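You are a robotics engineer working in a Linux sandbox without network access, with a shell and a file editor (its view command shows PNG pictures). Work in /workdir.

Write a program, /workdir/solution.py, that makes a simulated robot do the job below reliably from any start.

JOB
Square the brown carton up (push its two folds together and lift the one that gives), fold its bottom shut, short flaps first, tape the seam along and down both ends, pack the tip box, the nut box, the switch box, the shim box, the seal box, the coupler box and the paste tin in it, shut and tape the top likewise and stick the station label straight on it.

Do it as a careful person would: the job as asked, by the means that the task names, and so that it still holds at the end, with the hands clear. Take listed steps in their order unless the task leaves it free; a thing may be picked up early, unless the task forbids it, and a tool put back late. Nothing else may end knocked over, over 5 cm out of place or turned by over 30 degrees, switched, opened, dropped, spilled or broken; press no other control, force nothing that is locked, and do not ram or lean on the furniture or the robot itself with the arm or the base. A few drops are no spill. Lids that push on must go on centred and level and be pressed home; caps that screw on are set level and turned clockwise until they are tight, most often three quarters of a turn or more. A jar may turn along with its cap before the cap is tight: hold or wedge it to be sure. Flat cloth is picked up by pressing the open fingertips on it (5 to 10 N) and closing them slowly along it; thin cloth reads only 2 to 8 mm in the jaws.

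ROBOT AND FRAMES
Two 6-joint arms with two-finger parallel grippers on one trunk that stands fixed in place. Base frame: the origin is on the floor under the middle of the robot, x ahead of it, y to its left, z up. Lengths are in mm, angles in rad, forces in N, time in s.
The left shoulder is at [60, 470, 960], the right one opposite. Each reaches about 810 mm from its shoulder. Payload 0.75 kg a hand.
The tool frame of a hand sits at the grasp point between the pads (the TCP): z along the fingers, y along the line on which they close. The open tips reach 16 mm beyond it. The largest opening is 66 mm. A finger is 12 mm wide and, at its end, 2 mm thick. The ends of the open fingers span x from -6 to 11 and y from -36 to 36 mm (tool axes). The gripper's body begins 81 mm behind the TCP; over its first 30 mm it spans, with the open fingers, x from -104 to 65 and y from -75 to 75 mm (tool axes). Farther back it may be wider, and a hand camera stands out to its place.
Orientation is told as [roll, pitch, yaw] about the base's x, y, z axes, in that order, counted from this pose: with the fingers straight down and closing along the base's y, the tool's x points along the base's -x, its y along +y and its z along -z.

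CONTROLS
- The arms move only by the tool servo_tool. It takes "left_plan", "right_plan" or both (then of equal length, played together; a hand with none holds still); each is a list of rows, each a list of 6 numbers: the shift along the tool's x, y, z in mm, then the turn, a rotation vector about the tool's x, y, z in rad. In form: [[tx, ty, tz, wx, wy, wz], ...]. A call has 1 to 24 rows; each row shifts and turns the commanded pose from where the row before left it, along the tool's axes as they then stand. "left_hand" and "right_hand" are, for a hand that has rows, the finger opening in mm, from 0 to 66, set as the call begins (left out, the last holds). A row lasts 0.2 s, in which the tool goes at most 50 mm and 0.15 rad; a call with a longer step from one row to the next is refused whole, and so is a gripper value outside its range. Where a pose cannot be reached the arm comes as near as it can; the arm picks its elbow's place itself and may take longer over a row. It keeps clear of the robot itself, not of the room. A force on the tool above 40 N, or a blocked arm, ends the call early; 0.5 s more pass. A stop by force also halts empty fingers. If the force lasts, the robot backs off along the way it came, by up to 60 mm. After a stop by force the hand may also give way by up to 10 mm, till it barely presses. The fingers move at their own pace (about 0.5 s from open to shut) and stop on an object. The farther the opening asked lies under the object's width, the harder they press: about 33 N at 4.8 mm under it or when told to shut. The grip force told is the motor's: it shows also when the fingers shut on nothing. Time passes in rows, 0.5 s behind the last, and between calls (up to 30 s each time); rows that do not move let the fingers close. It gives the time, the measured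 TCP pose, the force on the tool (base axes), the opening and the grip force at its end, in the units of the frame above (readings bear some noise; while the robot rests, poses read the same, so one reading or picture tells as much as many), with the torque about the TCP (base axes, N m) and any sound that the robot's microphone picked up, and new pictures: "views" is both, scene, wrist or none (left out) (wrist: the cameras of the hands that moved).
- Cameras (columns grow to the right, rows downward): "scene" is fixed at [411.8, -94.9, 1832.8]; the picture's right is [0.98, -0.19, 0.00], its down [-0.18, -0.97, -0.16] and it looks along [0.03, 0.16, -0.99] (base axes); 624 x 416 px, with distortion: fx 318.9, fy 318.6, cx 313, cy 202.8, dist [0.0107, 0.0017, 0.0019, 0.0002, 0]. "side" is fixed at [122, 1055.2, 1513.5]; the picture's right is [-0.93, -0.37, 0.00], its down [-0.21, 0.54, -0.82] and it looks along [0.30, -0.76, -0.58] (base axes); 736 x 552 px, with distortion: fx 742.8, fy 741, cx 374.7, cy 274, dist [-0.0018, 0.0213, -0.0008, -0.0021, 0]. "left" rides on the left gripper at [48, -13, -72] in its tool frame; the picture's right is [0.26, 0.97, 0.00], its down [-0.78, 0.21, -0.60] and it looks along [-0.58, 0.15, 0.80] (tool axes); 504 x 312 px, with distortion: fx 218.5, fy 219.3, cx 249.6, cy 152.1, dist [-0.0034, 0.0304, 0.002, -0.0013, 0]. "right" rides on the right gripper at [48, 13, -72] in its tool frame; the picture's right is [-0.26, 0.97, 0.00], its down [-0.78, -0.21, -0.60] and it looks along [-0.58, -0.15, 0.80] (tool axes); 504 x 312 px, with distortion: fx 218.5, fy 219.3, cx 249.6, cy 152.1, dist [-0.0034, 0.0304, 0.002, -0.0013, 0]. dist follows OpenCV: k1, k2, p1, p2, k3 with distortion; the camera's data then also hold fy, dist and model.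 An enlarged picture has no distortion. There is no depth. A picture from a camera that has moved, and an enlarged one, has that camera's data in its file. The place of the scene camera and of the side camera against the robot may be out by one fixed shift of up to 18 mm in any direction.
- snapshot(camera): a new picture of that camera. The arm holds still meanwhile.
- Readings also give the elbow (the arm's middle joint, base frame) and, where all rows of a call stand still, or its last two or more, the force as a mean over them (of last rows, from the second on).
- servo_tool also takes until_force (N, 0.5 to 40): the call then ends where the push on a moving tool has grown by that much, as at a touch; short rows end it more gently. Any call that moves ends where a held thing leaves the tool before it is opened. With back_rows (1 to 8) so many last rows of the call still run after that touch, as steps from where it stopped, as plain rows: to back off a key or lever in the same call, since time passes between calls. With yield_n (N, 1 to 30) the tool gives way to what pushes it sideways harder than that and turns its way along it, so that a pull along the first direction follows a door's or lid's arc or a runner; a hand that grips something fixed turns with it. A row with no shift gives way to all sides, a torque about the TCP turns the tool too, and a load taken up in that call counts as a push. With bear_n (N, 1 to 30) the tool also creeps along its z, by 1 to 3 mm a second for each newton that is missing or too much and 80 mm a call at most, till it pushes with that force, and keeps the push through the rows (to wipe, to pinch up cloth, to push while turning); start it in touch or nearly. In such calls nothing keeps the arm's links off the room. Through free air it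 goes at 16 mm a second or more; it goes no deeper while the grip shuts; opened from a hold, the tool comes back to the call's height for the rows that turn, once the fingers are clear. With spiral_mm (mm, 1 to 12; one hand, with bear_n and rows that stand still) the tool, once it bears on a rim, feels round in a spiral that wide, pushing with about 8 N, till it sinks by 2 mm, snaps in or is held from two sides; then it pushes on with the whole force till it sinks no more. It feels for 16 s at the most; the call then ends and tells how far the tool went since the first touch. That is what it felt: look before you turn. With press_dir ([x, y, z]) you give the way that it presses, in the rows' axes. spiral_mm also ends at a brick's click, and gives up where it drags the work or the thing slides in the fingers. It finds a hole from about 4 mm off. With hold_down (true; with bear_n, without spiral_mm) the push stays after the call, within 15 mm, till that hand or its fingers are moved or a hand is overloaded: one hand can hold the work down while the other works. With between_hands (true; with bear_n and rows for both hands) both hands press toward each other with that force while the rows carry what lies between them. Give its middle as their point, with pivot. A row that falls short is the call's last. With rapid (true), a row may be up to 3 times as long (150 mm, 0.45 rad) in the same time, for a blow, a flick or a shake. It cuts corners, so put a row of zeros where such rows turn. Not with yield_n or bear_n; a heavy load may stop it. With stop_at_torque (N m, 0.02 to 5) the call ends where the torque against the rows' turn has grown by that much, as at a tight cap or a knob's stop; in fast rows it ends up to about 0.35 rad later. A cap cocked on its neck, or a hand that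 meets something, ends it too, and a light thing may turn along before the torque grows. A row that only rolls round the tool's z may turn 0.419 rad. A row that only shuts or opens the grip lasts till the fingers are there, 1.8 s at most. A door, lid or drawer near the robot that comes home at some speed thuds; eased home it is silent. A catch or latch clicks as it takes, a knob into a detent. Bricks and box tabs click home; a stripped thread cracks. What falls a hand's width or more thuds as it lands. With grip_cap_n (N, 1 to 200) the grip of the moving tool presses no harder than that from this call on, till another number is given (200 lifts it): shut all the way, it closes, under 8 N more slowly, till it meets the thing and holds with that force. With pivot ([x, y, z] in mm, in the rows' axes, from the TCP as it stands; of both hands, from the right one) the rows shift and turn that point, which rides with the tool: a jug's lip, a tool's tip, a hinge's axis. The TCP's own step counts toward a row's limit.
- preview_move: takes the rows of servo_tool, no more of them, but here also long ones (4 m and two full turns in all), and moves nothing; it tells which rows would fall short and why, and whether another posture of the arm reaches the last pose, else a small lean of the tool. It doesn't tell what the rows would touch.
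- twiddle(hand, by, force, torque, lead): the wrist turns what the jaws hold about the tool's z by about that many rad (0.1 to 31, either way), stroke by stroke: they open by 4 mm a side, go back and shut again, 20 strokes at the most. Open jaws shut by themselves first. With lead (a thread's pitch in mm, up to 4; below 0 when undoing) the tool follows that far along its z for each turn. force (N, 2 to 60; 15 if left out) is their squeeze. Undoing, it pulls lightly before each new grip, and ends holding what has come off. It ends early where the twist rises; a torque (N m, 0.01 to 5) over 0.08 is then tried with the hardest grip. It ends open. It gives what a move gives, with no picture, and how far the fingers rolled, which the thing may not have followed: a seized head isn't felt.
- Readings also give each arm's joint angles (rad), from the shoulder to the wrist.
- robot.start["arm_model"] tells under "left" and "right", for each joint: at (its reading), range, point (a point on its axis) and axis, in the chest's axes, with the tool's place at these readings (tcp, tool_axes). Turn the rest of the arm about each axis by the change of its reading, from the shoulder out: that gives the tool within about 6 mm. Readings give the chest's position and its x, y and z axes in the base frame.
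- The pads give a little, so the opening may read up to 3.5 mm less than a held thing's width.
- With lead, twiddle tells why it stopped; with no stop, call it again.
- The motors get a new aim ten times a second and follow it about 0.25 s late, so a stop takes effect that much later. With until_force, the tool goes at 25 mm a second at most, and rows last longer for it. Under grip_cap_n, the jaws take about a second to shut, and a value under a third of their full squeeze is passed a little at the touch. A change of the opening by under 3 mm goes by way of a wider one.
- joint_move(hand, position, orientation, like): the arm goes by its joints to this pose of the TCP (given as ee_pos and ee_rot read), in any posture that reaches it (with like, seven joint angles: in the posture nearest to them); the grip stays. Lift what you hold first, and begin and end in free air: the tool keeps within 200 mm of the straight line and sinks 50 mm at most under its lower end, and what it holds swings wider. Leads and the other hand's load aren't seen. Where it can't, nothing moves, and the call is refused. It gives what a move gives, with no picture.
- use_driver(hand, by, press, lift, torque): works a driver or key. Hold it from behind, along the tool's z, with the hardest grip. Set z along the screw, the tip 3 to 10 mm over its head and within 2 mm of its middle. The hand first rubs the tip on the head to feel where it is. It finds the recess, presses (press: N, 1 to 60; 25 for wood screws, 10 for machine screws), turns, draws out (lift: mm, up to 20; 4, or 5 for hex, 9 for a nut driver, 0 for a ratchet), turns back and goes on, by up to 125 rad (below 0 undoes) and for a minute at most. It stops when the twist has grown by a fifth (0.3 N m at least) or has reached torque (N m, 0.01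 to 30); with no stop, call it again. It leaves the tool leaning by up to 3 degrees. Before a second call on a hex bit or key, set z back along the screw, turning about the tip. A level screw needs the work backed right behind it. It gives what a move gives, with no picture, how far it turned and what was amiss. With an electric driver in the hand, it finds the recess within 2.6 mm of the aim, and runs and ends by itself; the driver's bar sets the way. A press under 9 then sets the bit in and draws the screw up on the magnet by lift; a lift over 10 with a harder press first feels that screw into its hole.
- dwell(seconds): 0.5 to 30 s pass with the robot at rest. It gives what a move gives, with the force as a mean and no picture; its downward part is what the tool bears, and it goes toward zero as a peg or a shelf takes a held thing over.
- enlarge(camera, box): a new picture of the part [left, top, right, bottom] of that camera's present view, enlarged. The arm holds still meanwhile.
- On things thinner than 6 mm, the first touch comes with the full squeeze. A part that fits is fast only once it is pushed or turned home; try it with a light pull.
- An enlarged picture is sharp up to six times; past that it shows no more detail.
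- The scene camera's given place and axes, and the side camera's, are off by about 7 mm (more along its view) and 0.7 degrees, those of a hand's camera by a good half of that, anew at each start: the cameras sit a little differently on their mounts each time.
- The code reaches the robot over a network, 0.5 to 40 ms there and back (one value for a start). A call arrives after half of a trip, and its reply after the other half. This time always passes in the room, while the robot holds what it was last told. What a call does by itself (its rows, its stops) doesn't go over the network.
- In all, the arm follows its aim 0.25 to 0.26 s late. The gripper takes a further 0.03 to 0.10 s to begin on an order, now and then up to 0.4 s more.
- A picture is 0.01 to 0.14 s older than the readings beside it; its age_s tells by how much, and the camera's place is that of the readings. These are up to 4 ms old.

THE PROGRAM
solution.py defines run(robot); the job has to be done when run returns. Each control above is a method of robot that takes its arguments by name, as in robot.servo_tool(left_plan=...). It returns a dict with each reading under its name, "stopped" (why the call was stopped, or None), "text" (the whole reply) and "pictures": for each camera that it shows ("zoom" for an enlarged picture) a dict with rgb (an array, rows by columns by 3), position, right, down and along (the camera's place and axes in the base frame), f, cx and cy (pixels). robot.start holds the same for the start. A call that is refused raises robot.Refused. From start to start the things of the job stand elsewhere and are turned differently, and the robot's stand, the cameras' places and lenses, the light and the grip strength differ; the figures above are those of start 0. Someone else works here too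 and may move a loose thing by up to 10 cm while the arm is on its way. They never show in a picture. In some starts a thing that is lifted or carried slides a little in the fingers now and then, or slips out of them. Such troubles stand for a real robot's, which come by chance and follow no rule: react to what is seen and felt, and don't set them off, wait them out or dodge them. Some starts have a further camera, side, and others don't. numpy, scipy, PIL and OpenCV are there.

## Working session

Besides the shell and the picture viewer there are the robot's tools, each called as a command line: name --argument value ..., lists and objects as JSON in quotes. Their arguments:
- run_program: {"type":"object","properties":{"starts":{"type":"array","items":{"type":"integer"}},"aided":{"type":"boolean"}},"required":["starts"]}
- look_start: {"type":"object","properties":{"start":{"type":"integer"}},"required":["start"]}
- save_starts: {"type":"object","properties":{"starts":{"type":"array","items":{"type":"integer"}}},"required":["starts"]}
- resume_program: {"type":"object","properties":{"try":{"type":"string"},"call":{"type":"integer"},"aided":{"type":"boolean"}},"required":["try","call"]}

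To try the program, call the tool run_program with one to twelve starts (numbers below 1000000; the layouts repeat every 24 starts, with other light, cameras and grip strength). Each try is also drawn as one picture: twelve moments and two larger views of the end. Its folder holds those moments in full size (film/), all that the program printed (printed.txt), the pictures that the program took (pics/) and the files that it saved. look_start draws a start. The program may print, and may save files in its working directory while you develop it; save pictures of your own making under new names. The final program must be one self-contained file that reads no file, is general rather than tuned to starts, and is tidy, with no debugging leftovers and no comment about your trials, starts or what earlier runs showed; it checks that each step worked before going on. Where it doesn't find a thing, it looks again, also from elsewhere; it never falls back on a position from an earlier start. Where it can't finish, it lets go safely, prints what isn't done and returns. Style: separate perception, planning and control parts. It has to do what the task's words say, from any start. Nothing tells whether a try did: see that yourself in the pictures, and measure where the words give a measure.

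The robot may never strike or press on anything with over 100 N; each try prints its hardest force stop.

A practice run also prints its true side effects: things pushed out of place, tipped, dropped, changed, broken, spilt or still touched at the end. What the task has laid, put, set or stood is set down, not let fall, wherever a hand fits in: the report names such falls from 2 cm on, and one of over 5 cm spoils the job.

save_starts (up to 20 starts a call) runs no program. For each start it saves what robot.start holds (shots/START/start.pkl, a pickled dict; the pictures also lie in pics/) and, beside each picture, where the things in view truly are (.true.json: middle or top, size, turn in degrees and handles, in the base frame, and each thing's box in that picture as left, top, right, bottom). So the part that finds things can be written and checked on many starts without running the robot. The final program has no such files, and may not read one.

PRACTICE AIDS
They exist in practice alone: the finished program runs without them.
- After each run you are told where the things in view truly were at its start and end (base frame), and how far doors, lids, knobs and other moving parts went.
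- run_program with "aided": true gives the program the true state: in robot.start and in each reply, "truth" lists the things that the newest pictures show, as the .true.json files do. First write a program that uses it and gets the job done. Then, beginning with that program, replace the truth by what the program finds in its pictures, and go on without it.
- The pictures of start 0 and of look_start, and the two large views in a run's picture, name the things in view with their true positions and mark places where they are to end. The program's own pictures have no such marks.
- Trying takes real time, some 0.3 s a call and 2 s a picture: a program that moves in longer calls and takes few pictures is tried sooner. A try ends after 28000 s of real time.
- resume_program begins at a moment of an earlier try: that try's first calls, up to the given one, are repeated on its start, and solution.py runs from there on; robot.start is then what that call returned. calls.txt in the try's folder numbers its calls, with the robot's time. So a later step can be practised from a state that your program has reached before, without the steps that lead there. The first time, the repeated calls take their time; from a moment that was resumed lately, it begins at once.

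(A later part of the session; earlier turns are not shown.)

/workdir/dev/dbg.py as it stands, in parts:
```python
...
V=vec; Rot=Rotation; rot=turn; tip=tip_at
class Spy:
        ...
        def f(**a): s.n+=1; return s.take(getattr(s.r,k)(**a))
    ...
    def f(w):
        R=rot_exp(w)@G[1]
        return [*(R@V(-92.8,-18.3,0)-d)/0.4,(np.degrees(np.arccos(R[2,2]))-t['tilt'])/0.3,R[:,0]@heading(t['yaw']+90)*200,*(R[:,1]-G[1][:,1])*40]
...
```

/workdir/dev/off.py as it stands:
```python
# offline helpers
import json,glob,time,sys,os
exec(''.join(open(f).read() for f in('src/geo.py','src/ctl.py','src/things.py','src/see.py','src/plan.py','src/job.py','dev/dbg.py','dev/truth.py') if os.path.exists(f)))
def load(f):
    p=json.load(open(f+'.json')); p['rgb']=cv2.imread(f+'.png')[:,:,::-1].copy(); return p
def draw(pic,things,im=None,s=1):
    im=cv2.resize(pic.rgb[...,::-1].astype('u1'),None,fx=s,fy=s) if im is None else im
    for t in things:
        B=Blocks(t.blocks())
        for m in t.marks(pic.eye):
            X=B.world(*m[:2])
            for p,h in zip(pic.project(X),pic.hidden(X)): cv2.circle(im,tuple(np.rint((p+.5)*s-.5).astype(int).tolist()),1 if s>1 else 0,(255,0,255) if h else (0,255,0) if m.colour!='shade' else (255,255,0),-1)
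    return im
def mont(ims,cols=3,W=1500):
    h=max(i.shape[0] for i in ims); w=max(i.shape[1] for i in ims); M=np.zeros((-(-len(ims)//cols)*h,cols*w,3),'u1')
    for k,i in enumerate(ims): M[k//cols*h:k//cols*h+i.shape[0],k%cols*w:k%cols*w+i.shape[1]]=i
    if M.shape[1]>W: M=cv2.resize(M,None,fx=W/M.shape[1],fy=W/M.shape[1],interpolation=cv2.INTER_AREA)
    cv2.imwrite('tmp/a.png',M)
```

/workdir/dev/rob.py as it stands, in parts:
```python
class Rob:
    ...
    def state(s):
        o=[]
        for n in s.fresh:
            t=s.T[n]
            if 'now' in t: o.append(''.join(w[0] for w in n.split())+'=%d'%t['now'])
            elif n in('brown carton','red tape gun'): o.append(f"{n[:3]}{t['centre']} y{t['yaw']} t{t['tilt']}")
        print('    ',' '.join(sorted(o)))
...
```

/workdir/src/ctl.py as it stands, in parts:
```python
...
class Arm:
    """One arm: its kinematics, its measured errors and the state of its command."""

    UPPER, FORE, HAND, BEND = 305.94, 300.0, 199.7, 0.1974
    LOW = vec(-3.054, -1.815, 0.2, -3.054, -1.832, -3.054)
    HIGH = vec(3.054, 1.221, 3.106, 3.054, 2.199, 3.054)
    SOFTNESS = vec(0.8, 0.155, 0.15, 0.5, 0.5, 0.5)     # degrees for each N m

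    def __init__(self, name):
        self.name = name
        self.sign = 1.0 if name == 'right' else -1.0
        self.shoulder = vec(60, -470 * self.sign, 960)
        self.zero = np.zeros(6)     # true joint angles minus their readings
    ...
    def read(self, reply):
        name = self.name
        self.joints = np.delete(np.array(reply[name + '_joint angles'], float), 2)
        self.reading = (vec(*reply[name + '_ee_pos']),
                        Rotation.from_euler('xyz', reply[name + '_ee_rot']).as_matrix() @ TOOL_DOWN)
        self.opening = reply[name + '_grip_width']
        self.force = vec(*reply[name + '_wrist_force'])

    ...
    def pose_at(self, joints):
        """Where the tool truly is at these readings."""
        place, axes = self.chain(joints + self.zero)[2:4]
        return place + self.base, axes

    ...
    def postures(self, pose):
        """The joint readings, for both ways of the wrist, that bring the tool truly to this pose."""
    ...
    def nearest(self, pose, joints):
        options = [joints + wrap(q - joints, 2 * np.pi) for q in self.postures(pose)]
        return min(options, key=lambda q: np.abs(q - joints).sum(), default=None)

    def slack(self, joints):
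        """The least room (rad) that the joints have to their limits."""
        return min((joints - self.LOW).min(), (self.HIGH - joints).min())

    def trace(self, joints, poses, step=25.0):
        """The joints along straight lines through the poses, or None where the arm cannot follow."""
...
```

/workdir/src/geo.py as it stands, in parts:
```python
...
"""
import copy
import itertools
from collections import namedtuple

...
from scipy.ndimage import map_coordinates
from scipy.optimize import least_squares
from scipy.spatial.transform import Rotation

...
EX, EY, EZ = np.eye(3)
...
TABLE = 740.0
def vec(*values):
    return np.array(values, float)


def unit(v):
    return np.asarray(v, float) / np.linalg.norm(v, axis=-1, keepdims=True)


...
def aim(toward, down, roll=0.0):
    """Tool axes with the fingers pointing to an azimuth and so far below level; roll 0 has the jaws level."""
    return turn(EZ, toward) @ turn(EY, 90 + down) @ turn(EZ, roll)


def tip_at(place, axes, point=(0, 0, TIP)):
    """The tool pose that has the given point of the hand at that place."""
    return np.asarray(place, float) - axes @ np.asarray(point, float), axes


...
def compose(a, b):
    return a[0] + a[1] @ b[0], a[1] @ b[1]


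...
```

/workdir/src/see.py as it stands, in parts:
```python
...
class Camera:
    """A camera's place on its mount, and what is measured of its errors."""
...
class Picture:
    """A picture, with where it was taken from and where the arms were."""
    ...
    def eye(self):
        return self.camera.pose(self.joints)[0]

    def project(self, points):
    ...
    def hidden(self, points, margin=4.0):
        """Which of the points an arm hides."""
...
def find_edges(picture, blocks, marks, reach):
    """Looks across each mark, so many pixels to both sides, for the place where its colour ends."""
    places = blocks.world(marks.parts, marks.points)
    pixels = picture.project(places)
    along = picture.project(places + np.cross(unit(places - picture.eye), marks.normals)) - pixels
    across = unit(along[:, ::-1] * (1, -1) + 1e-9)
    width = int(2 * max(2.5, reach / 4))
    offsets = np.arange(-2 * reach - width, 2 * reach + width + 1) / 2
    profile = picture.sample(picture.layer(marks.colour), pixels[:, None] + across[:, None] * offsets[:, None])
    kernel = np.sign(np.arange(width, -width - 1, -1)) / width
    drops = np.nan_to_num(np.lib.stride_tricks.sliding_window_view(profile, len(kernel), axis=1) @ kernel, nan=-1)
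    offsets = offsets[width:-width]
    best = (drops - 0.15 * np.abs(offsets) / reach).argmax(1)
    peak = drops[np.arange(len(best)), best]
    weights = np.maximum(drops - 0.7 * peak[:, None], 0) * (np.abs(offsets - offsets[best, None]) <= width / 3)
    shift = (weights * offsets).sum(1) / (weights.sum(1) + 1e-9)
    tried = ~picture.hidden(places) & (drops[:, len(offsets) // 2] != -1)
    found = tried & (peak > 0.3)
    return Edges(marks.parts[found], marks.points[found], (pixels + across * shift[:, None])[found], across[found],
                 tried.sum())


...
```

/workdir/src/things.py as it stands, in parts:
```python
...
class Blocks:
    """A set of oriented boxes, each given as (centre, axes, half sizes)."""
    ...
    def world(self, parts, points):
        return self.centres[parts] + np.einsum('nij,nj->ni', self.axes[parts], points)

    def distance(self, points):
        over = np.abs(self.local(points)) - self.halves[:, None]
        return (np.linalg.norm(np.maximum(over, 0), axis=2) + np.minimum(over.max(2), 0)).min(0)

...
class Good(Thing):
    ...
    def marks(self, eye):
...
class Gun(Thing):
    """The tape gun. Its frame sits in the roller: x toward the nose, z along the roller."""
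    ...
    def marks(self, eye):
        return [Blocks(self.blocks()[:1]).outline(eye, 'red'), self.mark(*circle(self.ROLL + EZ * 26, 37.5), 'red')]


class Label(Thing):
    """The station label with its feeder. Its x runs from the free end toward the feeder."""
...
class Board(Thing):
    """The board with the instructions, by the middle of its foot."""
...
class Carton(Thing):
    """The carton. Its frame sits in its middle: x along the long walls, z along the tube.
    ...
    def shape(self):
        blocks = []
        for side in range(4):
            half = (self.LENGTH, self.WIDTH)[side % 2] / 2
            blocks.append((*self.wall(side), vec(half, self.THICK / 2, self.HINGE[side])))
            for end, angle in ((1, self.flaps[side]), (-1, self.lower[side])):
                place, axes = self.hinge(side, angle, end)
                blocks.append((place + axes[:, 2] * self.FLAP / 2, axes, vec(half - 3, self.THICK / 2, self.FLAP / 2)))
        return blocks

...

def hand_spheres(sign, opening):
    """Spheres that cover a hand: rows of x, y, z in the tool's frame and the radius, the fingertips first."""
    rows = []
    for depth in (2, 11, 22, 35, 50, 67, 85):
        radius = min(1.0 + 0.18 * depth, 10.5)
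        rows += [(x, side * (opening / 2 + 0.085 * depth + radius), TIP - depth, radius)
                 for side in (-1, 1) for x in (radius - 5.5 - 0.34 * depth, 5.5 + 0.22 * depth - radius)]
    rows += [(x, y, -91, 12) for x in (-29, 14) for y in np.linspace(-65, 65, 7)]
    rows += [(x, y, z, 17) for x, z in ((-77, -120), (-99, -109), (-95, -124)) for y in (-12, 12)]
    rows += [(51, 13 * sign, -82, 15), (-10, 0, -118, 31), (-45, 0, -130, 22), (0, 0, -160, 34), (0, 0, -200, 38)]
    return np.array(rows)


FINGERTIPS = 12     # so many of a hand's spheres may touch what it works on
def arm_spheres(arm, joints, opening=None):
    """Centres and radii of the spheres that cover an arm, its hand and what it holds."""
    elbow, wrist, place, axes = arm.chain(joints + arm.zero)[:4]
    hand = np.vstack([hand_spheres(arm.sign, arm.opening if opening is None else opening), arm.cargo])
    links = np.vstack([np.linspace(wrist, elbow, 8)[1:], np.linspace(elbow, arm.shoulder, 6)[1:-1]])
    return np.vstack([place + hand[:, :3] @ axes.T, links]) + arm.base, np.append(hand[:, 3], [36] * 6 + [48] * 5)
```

View /workdir/tmp/a.png

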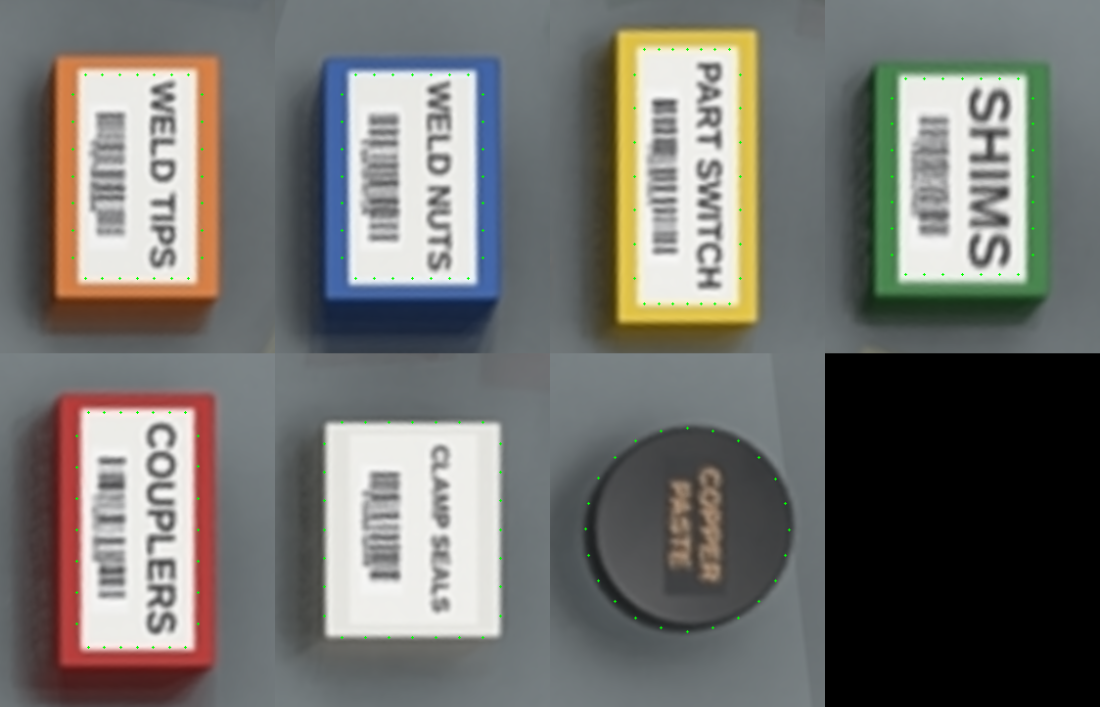

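```bash
cd /workdir && cat > src/plan.py <<'E'
# ---------------------------------------------------------------------------
# Planning
# ---------------------------------------------------------------------------

# The table top, the robot's platform and the feet of its arms.
FURNITURE = [(vec(*centre), np.eye(3), vec(*half)) for centre, half in (
    ((700, 0, TABLE - 100), (480, 900, 100)), ((0, 0, 733), (195, 620, 100)),
    ((60, 470, 900), (70, 70, 90)), ((60, -470, 900), (70, 70, 90)))]

Plan = namedtuple('Plan', 'score option track')


class Planner:
    """Chooses ways for the arms that keep them clear of the things, of each other and of their limits."""

    def __init__(self, arms):
        self.arms = list(arms)
        self.things = []

    def obstacles(self, without=(), extra=()):
        return Blocks(FURNITURE + [block for thing in self.things if thing not in without for block in thing.blocks()]
                      + list(extra))

    def partner(self, arm):
        """The spheres of the other arm."""
        other, = (a for a in self.arms if a is not arm)
        return arm_spheres(other, other.joints)

    @staticmethod
    def clearance(arm, joints, blocks, partner=None, opening=None, touching=False):
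        """The least distance of an arm from the blocks, the other arm and itself."""
        centres, radii = arm_spheres(arm, joints, opening)
        loose = slice(FINGERTIPS * touching, -4)
        distances = [blocks.distance(centres[loose]) - radii[loose],
                     cdist(centres[:-13], centres[-10:]) - radii[:-13, None] - radii[-10:] + 12]
        if partner is not None:
            distances.append(cdist(centres, partner[0]) - radii[:, None] - partner[1] - 8)
        return min(d.min() for d in distances)

    def rate(self, arm, joints, poses, scenes, partner=None, opening=None):
        """How good a way is, from 0 (just possible) to 1, and its track of joint angles."""
        track = arm.trace(joints, poses)
        if track is None:
            return -np.inf, None
        margins = [arm.slack(track) / 0.25, (0.62 - np.abs(np.diff(track, axis=0)).max()) / 0.3]
        places = np.array([arm.pose_at(q)[0] for q in track])
        room = [self.clearance(arm, arm.nearest(pose, track[np.linalg.norm(places - pose[0], axis=1).argmin()]),
                               blocks, partner, opening, touching=True)
                for pose, blocks in zip(poses, scenes if isinstance(scenes, list) else itertools.repeat(scenes))]
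        margins = np.minimum([*margins, min(room) / 10], 1)
        return 0.7 * margins.min() + 0.3 * margins.mean() * (margins.min() > 0), track

    def choose(self, arm, way, options, scenes, partner=None, opening=None, here=False):
        """The best plan among the options for way(*option), a list of poses. Earlier options are preferred.

        The arm may begin in either posture, unless it is to go on from where it is.
        """
        best = Plan(-np.inf, None, None)
        for rank, option in enumerate(options):
            if best.score > 0.95 - 0.1 * np.log1p(rank):
                break
            poses = way(*option)
            for joints in [arm.goal] if here else arm.postures(poses[0]):
                score, track = self.rate(arm, joints, poses, scenes, partner, opening)
                score -= 0.1 * np.log1p(rank) + 0.004 * np.abs(joints - arm.joints).sum()
                best = max(best, Plan(score, option, track), key=lambda plan: plan.score)
        return best

    def route(self, arm, goal, opening=None):
        """Joint angles by which an arm can swing to the goal through free air, or None."""
        blocks, partner, start = self.obstacles(), self.partner(arm), arm.joints
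        ends = [(q, self.clearance(arm, q, blocks, partner, opening)) for q in (start, goal)]

        def free(a, b):
            for joints in np.linspace(a, b, 3 + int(self.sweep(a, b) / 20))[1:]:
                need = min(30, *(room - 3 + 0.15 * self.sweep(q, joints) for q, room in ends))
                if arm.slack(joints) < -0.1 or self.clearance(arm, joints, blocks, partner, opening) < need:
                    return False
            return True

        lifts = sorted(itertools.product((0, 0.15, 0.3, 0.5, 0.8), repeat=2), key=lambda k: sum(k) + np.count_nonzero(k))
        detours = [[q - vec(0, k, 0, 0, 0, 0) for q, k in zip((start, goal), lift) if k] for lift in lifts]
        noise = np.random.default_rng(0).normal(size=(150, 2, 6)) * vec(0.25, 0.3, 0.3, 0.3, 0.4, 0.3)
        detours += [list(np.array([start, goal]) + n - vec(0, 0.4, 0, 0, 0, 0)) for n in noise]
        for detour in detours:
            stops = [start, *detour, goal]
            if all(arm.slack(q) > 0 for q in detour) and all(map(free, stops, stops[1:])):
                return [q for a, b in zip(stops, stops[1:]) for q in self.split(arm, a, b)]
        return None

    @staticmethod
    def sweep(a, b):
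        """About how far the hand's parts go between two postures."""
        return np.linalg.norm((b - a) * vec(550, 550, 450, 200, 220, 120))

    def split(self, arm, a, b):
        """Cuts a swing into pieces that keep near enough to a straight line for the robot to take them as they are."""
        first, middle, last = (arm.pose_at(q)[0] for q in (a, (a + b) / 2, b))
        if np.linalg.norm(middle - (first + last) / 2) < 150 and middle[2] > min(first[2], last[2]) - 30:
            return [b]
        return self.split(arm, a, (a + b) / 2) + self.split(arm, (a + b) / 2, b)


E
python3 - <<'E'
s=open('src/geo.py').read()
s=s.replace("from scipy.optimize import least_squares\n","from scipy.spatial.distance import cdist\n")
open('src/geo.py','w').write(s)
s=open('src/things.py').read()
s=s.replace("vec(half, self.THICK / 2, self.HINGE[side])","vec(half + 0.8, self.THICK / 2, self.HINGE[side])")
s=s.replace("""    hand = np.vstack([hand_spheres(arm.sign, arm.opening if opening is None else opening), arm.cargo])
""","""    hand = np.insert(hand_spheres(arm.sign, round(arm.opening if opening is None else opening)), -2, arm.cargo, 0)
""").replace("def hand_spheres","@functools.cache\ndef hand_spheres")
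open('src/things.py','w').write(s)
s=open('src/geo.py').read().replace("import copy\n","import copy\nimport functools\n"); open('src/geo.py','w').write(s)
s=open('src/ctl.py').read().replace("-1.815, 0.2,","-1.815, 0.55,"); open('src/ctl.py','w').write(s)
s=open('src/see.py').read().replace("(weights.sum(1) + 1e-9)\n","(weights.sum(1) + 1e-9) - 0.25\n"); open('src/see.py','w').write(s)
E
cat > tmp/t3.py <<'E'
exec(open('dev/off.py').read())
st=pickle.load(open('shots/13/start.pkl','rb')); arm=Arm('right'); arm.read(st); cam=Camera('right',st['pictures']['right'],arm); c=Carton()
pl=Planner([arm]); pl.things=[c,Gun(),Label(),Board()]; pl.things[-1].state[0]=640; B=pl.obstacles()
U=[(arm.zero,np.radians([1.5,.8,.8,3,1.5,3])),(arm.base,[4,4,4]),(cam.error,[3,3,7,.007,.007,.007])]
def jac(f):
    f0=f(); J=[]
    for v,s in U:
        for k in range(len(s)): v[k]+=s[k]*.01; J.append((f()-f0)/.01); v[k]-=s[k]*.01
    return np.array(J).T
C=[]
for to,dn,ro,d in itertools.product(range(-30,181,30),(30,50,70,90),range(-180,180,45),(170,250)):
    if dn==90 and to: continue
    for br in (0,1):
        ok=True
        for off in (V(-60,30,0),V(35,30,0),V(0,0,0)):
            Q=arm.postures(tip_at(c.pose[0]+off,aim(to,dn,ro),(22-0.37*d,-12,d)))
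            ok=ok and Q and arm.slack(Q[br])>0.08 and pl.clearance(arm,Q[br],B)>38
        if not ok: continue
        arm.joints=Q[br]; P=Picture(cam,st['pictures']['right'],[arm]); m=c.marks(P.eye)[0]; X=Blocks(c.blocks()).world(*m[:2]); uv=P.project(X)
        k=~P.hidden(X)&(uv>8).all(1)&(uv<(496,304)).all(1); X=X[k]; n=unit(P.project(X+m.normals[k])-uv[k])
        J=jac(lambda:(P.project(X)*n).sum(1)); N=J[:,:6]/U[0][1]*np.radians(0.06); S=np.eye(len(X))*0.8**2+N@N.T
        C.append(((to,dn,ro,d,br),J.T@np.linalg.solve(S,J),Q[br]))
print(len(C))
rng=np.random.default_rng(0); W=[]
while len(W)<60:
    Q=arm.postures(tip_at(V(*rng.uniform((300,-480,745),(600,50,940))),aim(rng.uniform(0,120),rng.uniform(20,90),rng.uniform(-180,180))))
    q=Q and Q[int(rng.random()<.3)]
    if len(Q) and arm.slack(q)>0: W.append(jac(lambda:compose(arm.pose_at(q),(EZ*16,np.eye(3)))[0]))
W=np.vstack(W); M=W.T@W/60
err=lambda I:np.sqrt(np.trace(np.linalg.solve(np.eye(15)+I,M)))
for n in (4,6,8,10):
    S=[]
    for it in range(n*4):
        if len(S)==n: S.pop(0)
        I=sum(C[k][1] for k in S); S.append(min(range(len(C)),key=lambda k:err(I+C[k][1])+(k in S)))
    print(n,err(sum(C[k][1] for k in S)),[C[k][0] for k in S])
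    if n==8:
        for k in S: print(C[k][0],C[k][2])
E
time python3 tmp/t3.py
```

```text
184
4 1.39224842438633 [(120, 30, 135, 250, 0), (0, 50, 0, 250, 1), (90, 30, 90, 250, 1), (90, 30, -135, 250, 0)]
6 1.0653304406053166 [(120, 30, 135, 250, 0), (0, 50, 0, 250, 1), (60, 50, 0, 250, 1), (90, 30, -135, 250, 0), (60, 30, 135, 250, 1), (0, 30, 135, 250, 1)]
8 0.9115092129724882 [(120, 30, 135, 250, 0), (0, 50, 0, 250, 1), (90, 30, 90, 250, 1), (90, 30, -135, 250, 0), (60, 30, 135, 250, 1), (0, 30, 135, 250, 0), (60, 50, 0, 250, 1), (120, 30, 135, 250, 1)]
(120, 30, 135, 250, 0) [0.3 0.8 1.2 1.  1.6 0.3]
(0, 50, 0, 250, 1) [ 1.5  0.6  1.3  2.4 -1.2 -1.3]
(90, 30, 90, 250, 1) [ 0.4  0.3  2.3 -1.6 -0.9  2.3]
(90, 30, -135, 250, 0) [0.3 0.5 1.7 1.3 1.  1.8]
(60, 30, 135, 250, 1) [ 0.9  0.   2.5 -0.2 -0.4  2.5]
(0, 30, 135, 250, 0) [ 1.6  0.8  1.2 -1.1  1.4 -2. ]
(60, 50, 0, 250, 1) [ 0.8 -0.   2.4 -2.1 -0.2  2. ]
(120, 30, 135, 250, 1) [ 0.3  0.8  1.2 -2.1 -1.6 -2.8]
10 0.8174643168356907 [(120, 30, 135, 250, 0), (0, 50, 0, 250, 1), (90, 30, 90, 250, 0), (90, 30, -135, 250, 0), (60, 30, 135, 250, 1), (0, 30, 135, 250, 0), (60, 50, 0, 250, 0), (120, 30, 135, 250, 1), (90, 50, -45, 250, 1), (60, 50, 0, 250, 1)]
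real	0m9.394s
user	0m9.500s
sys	0m0.068s
```

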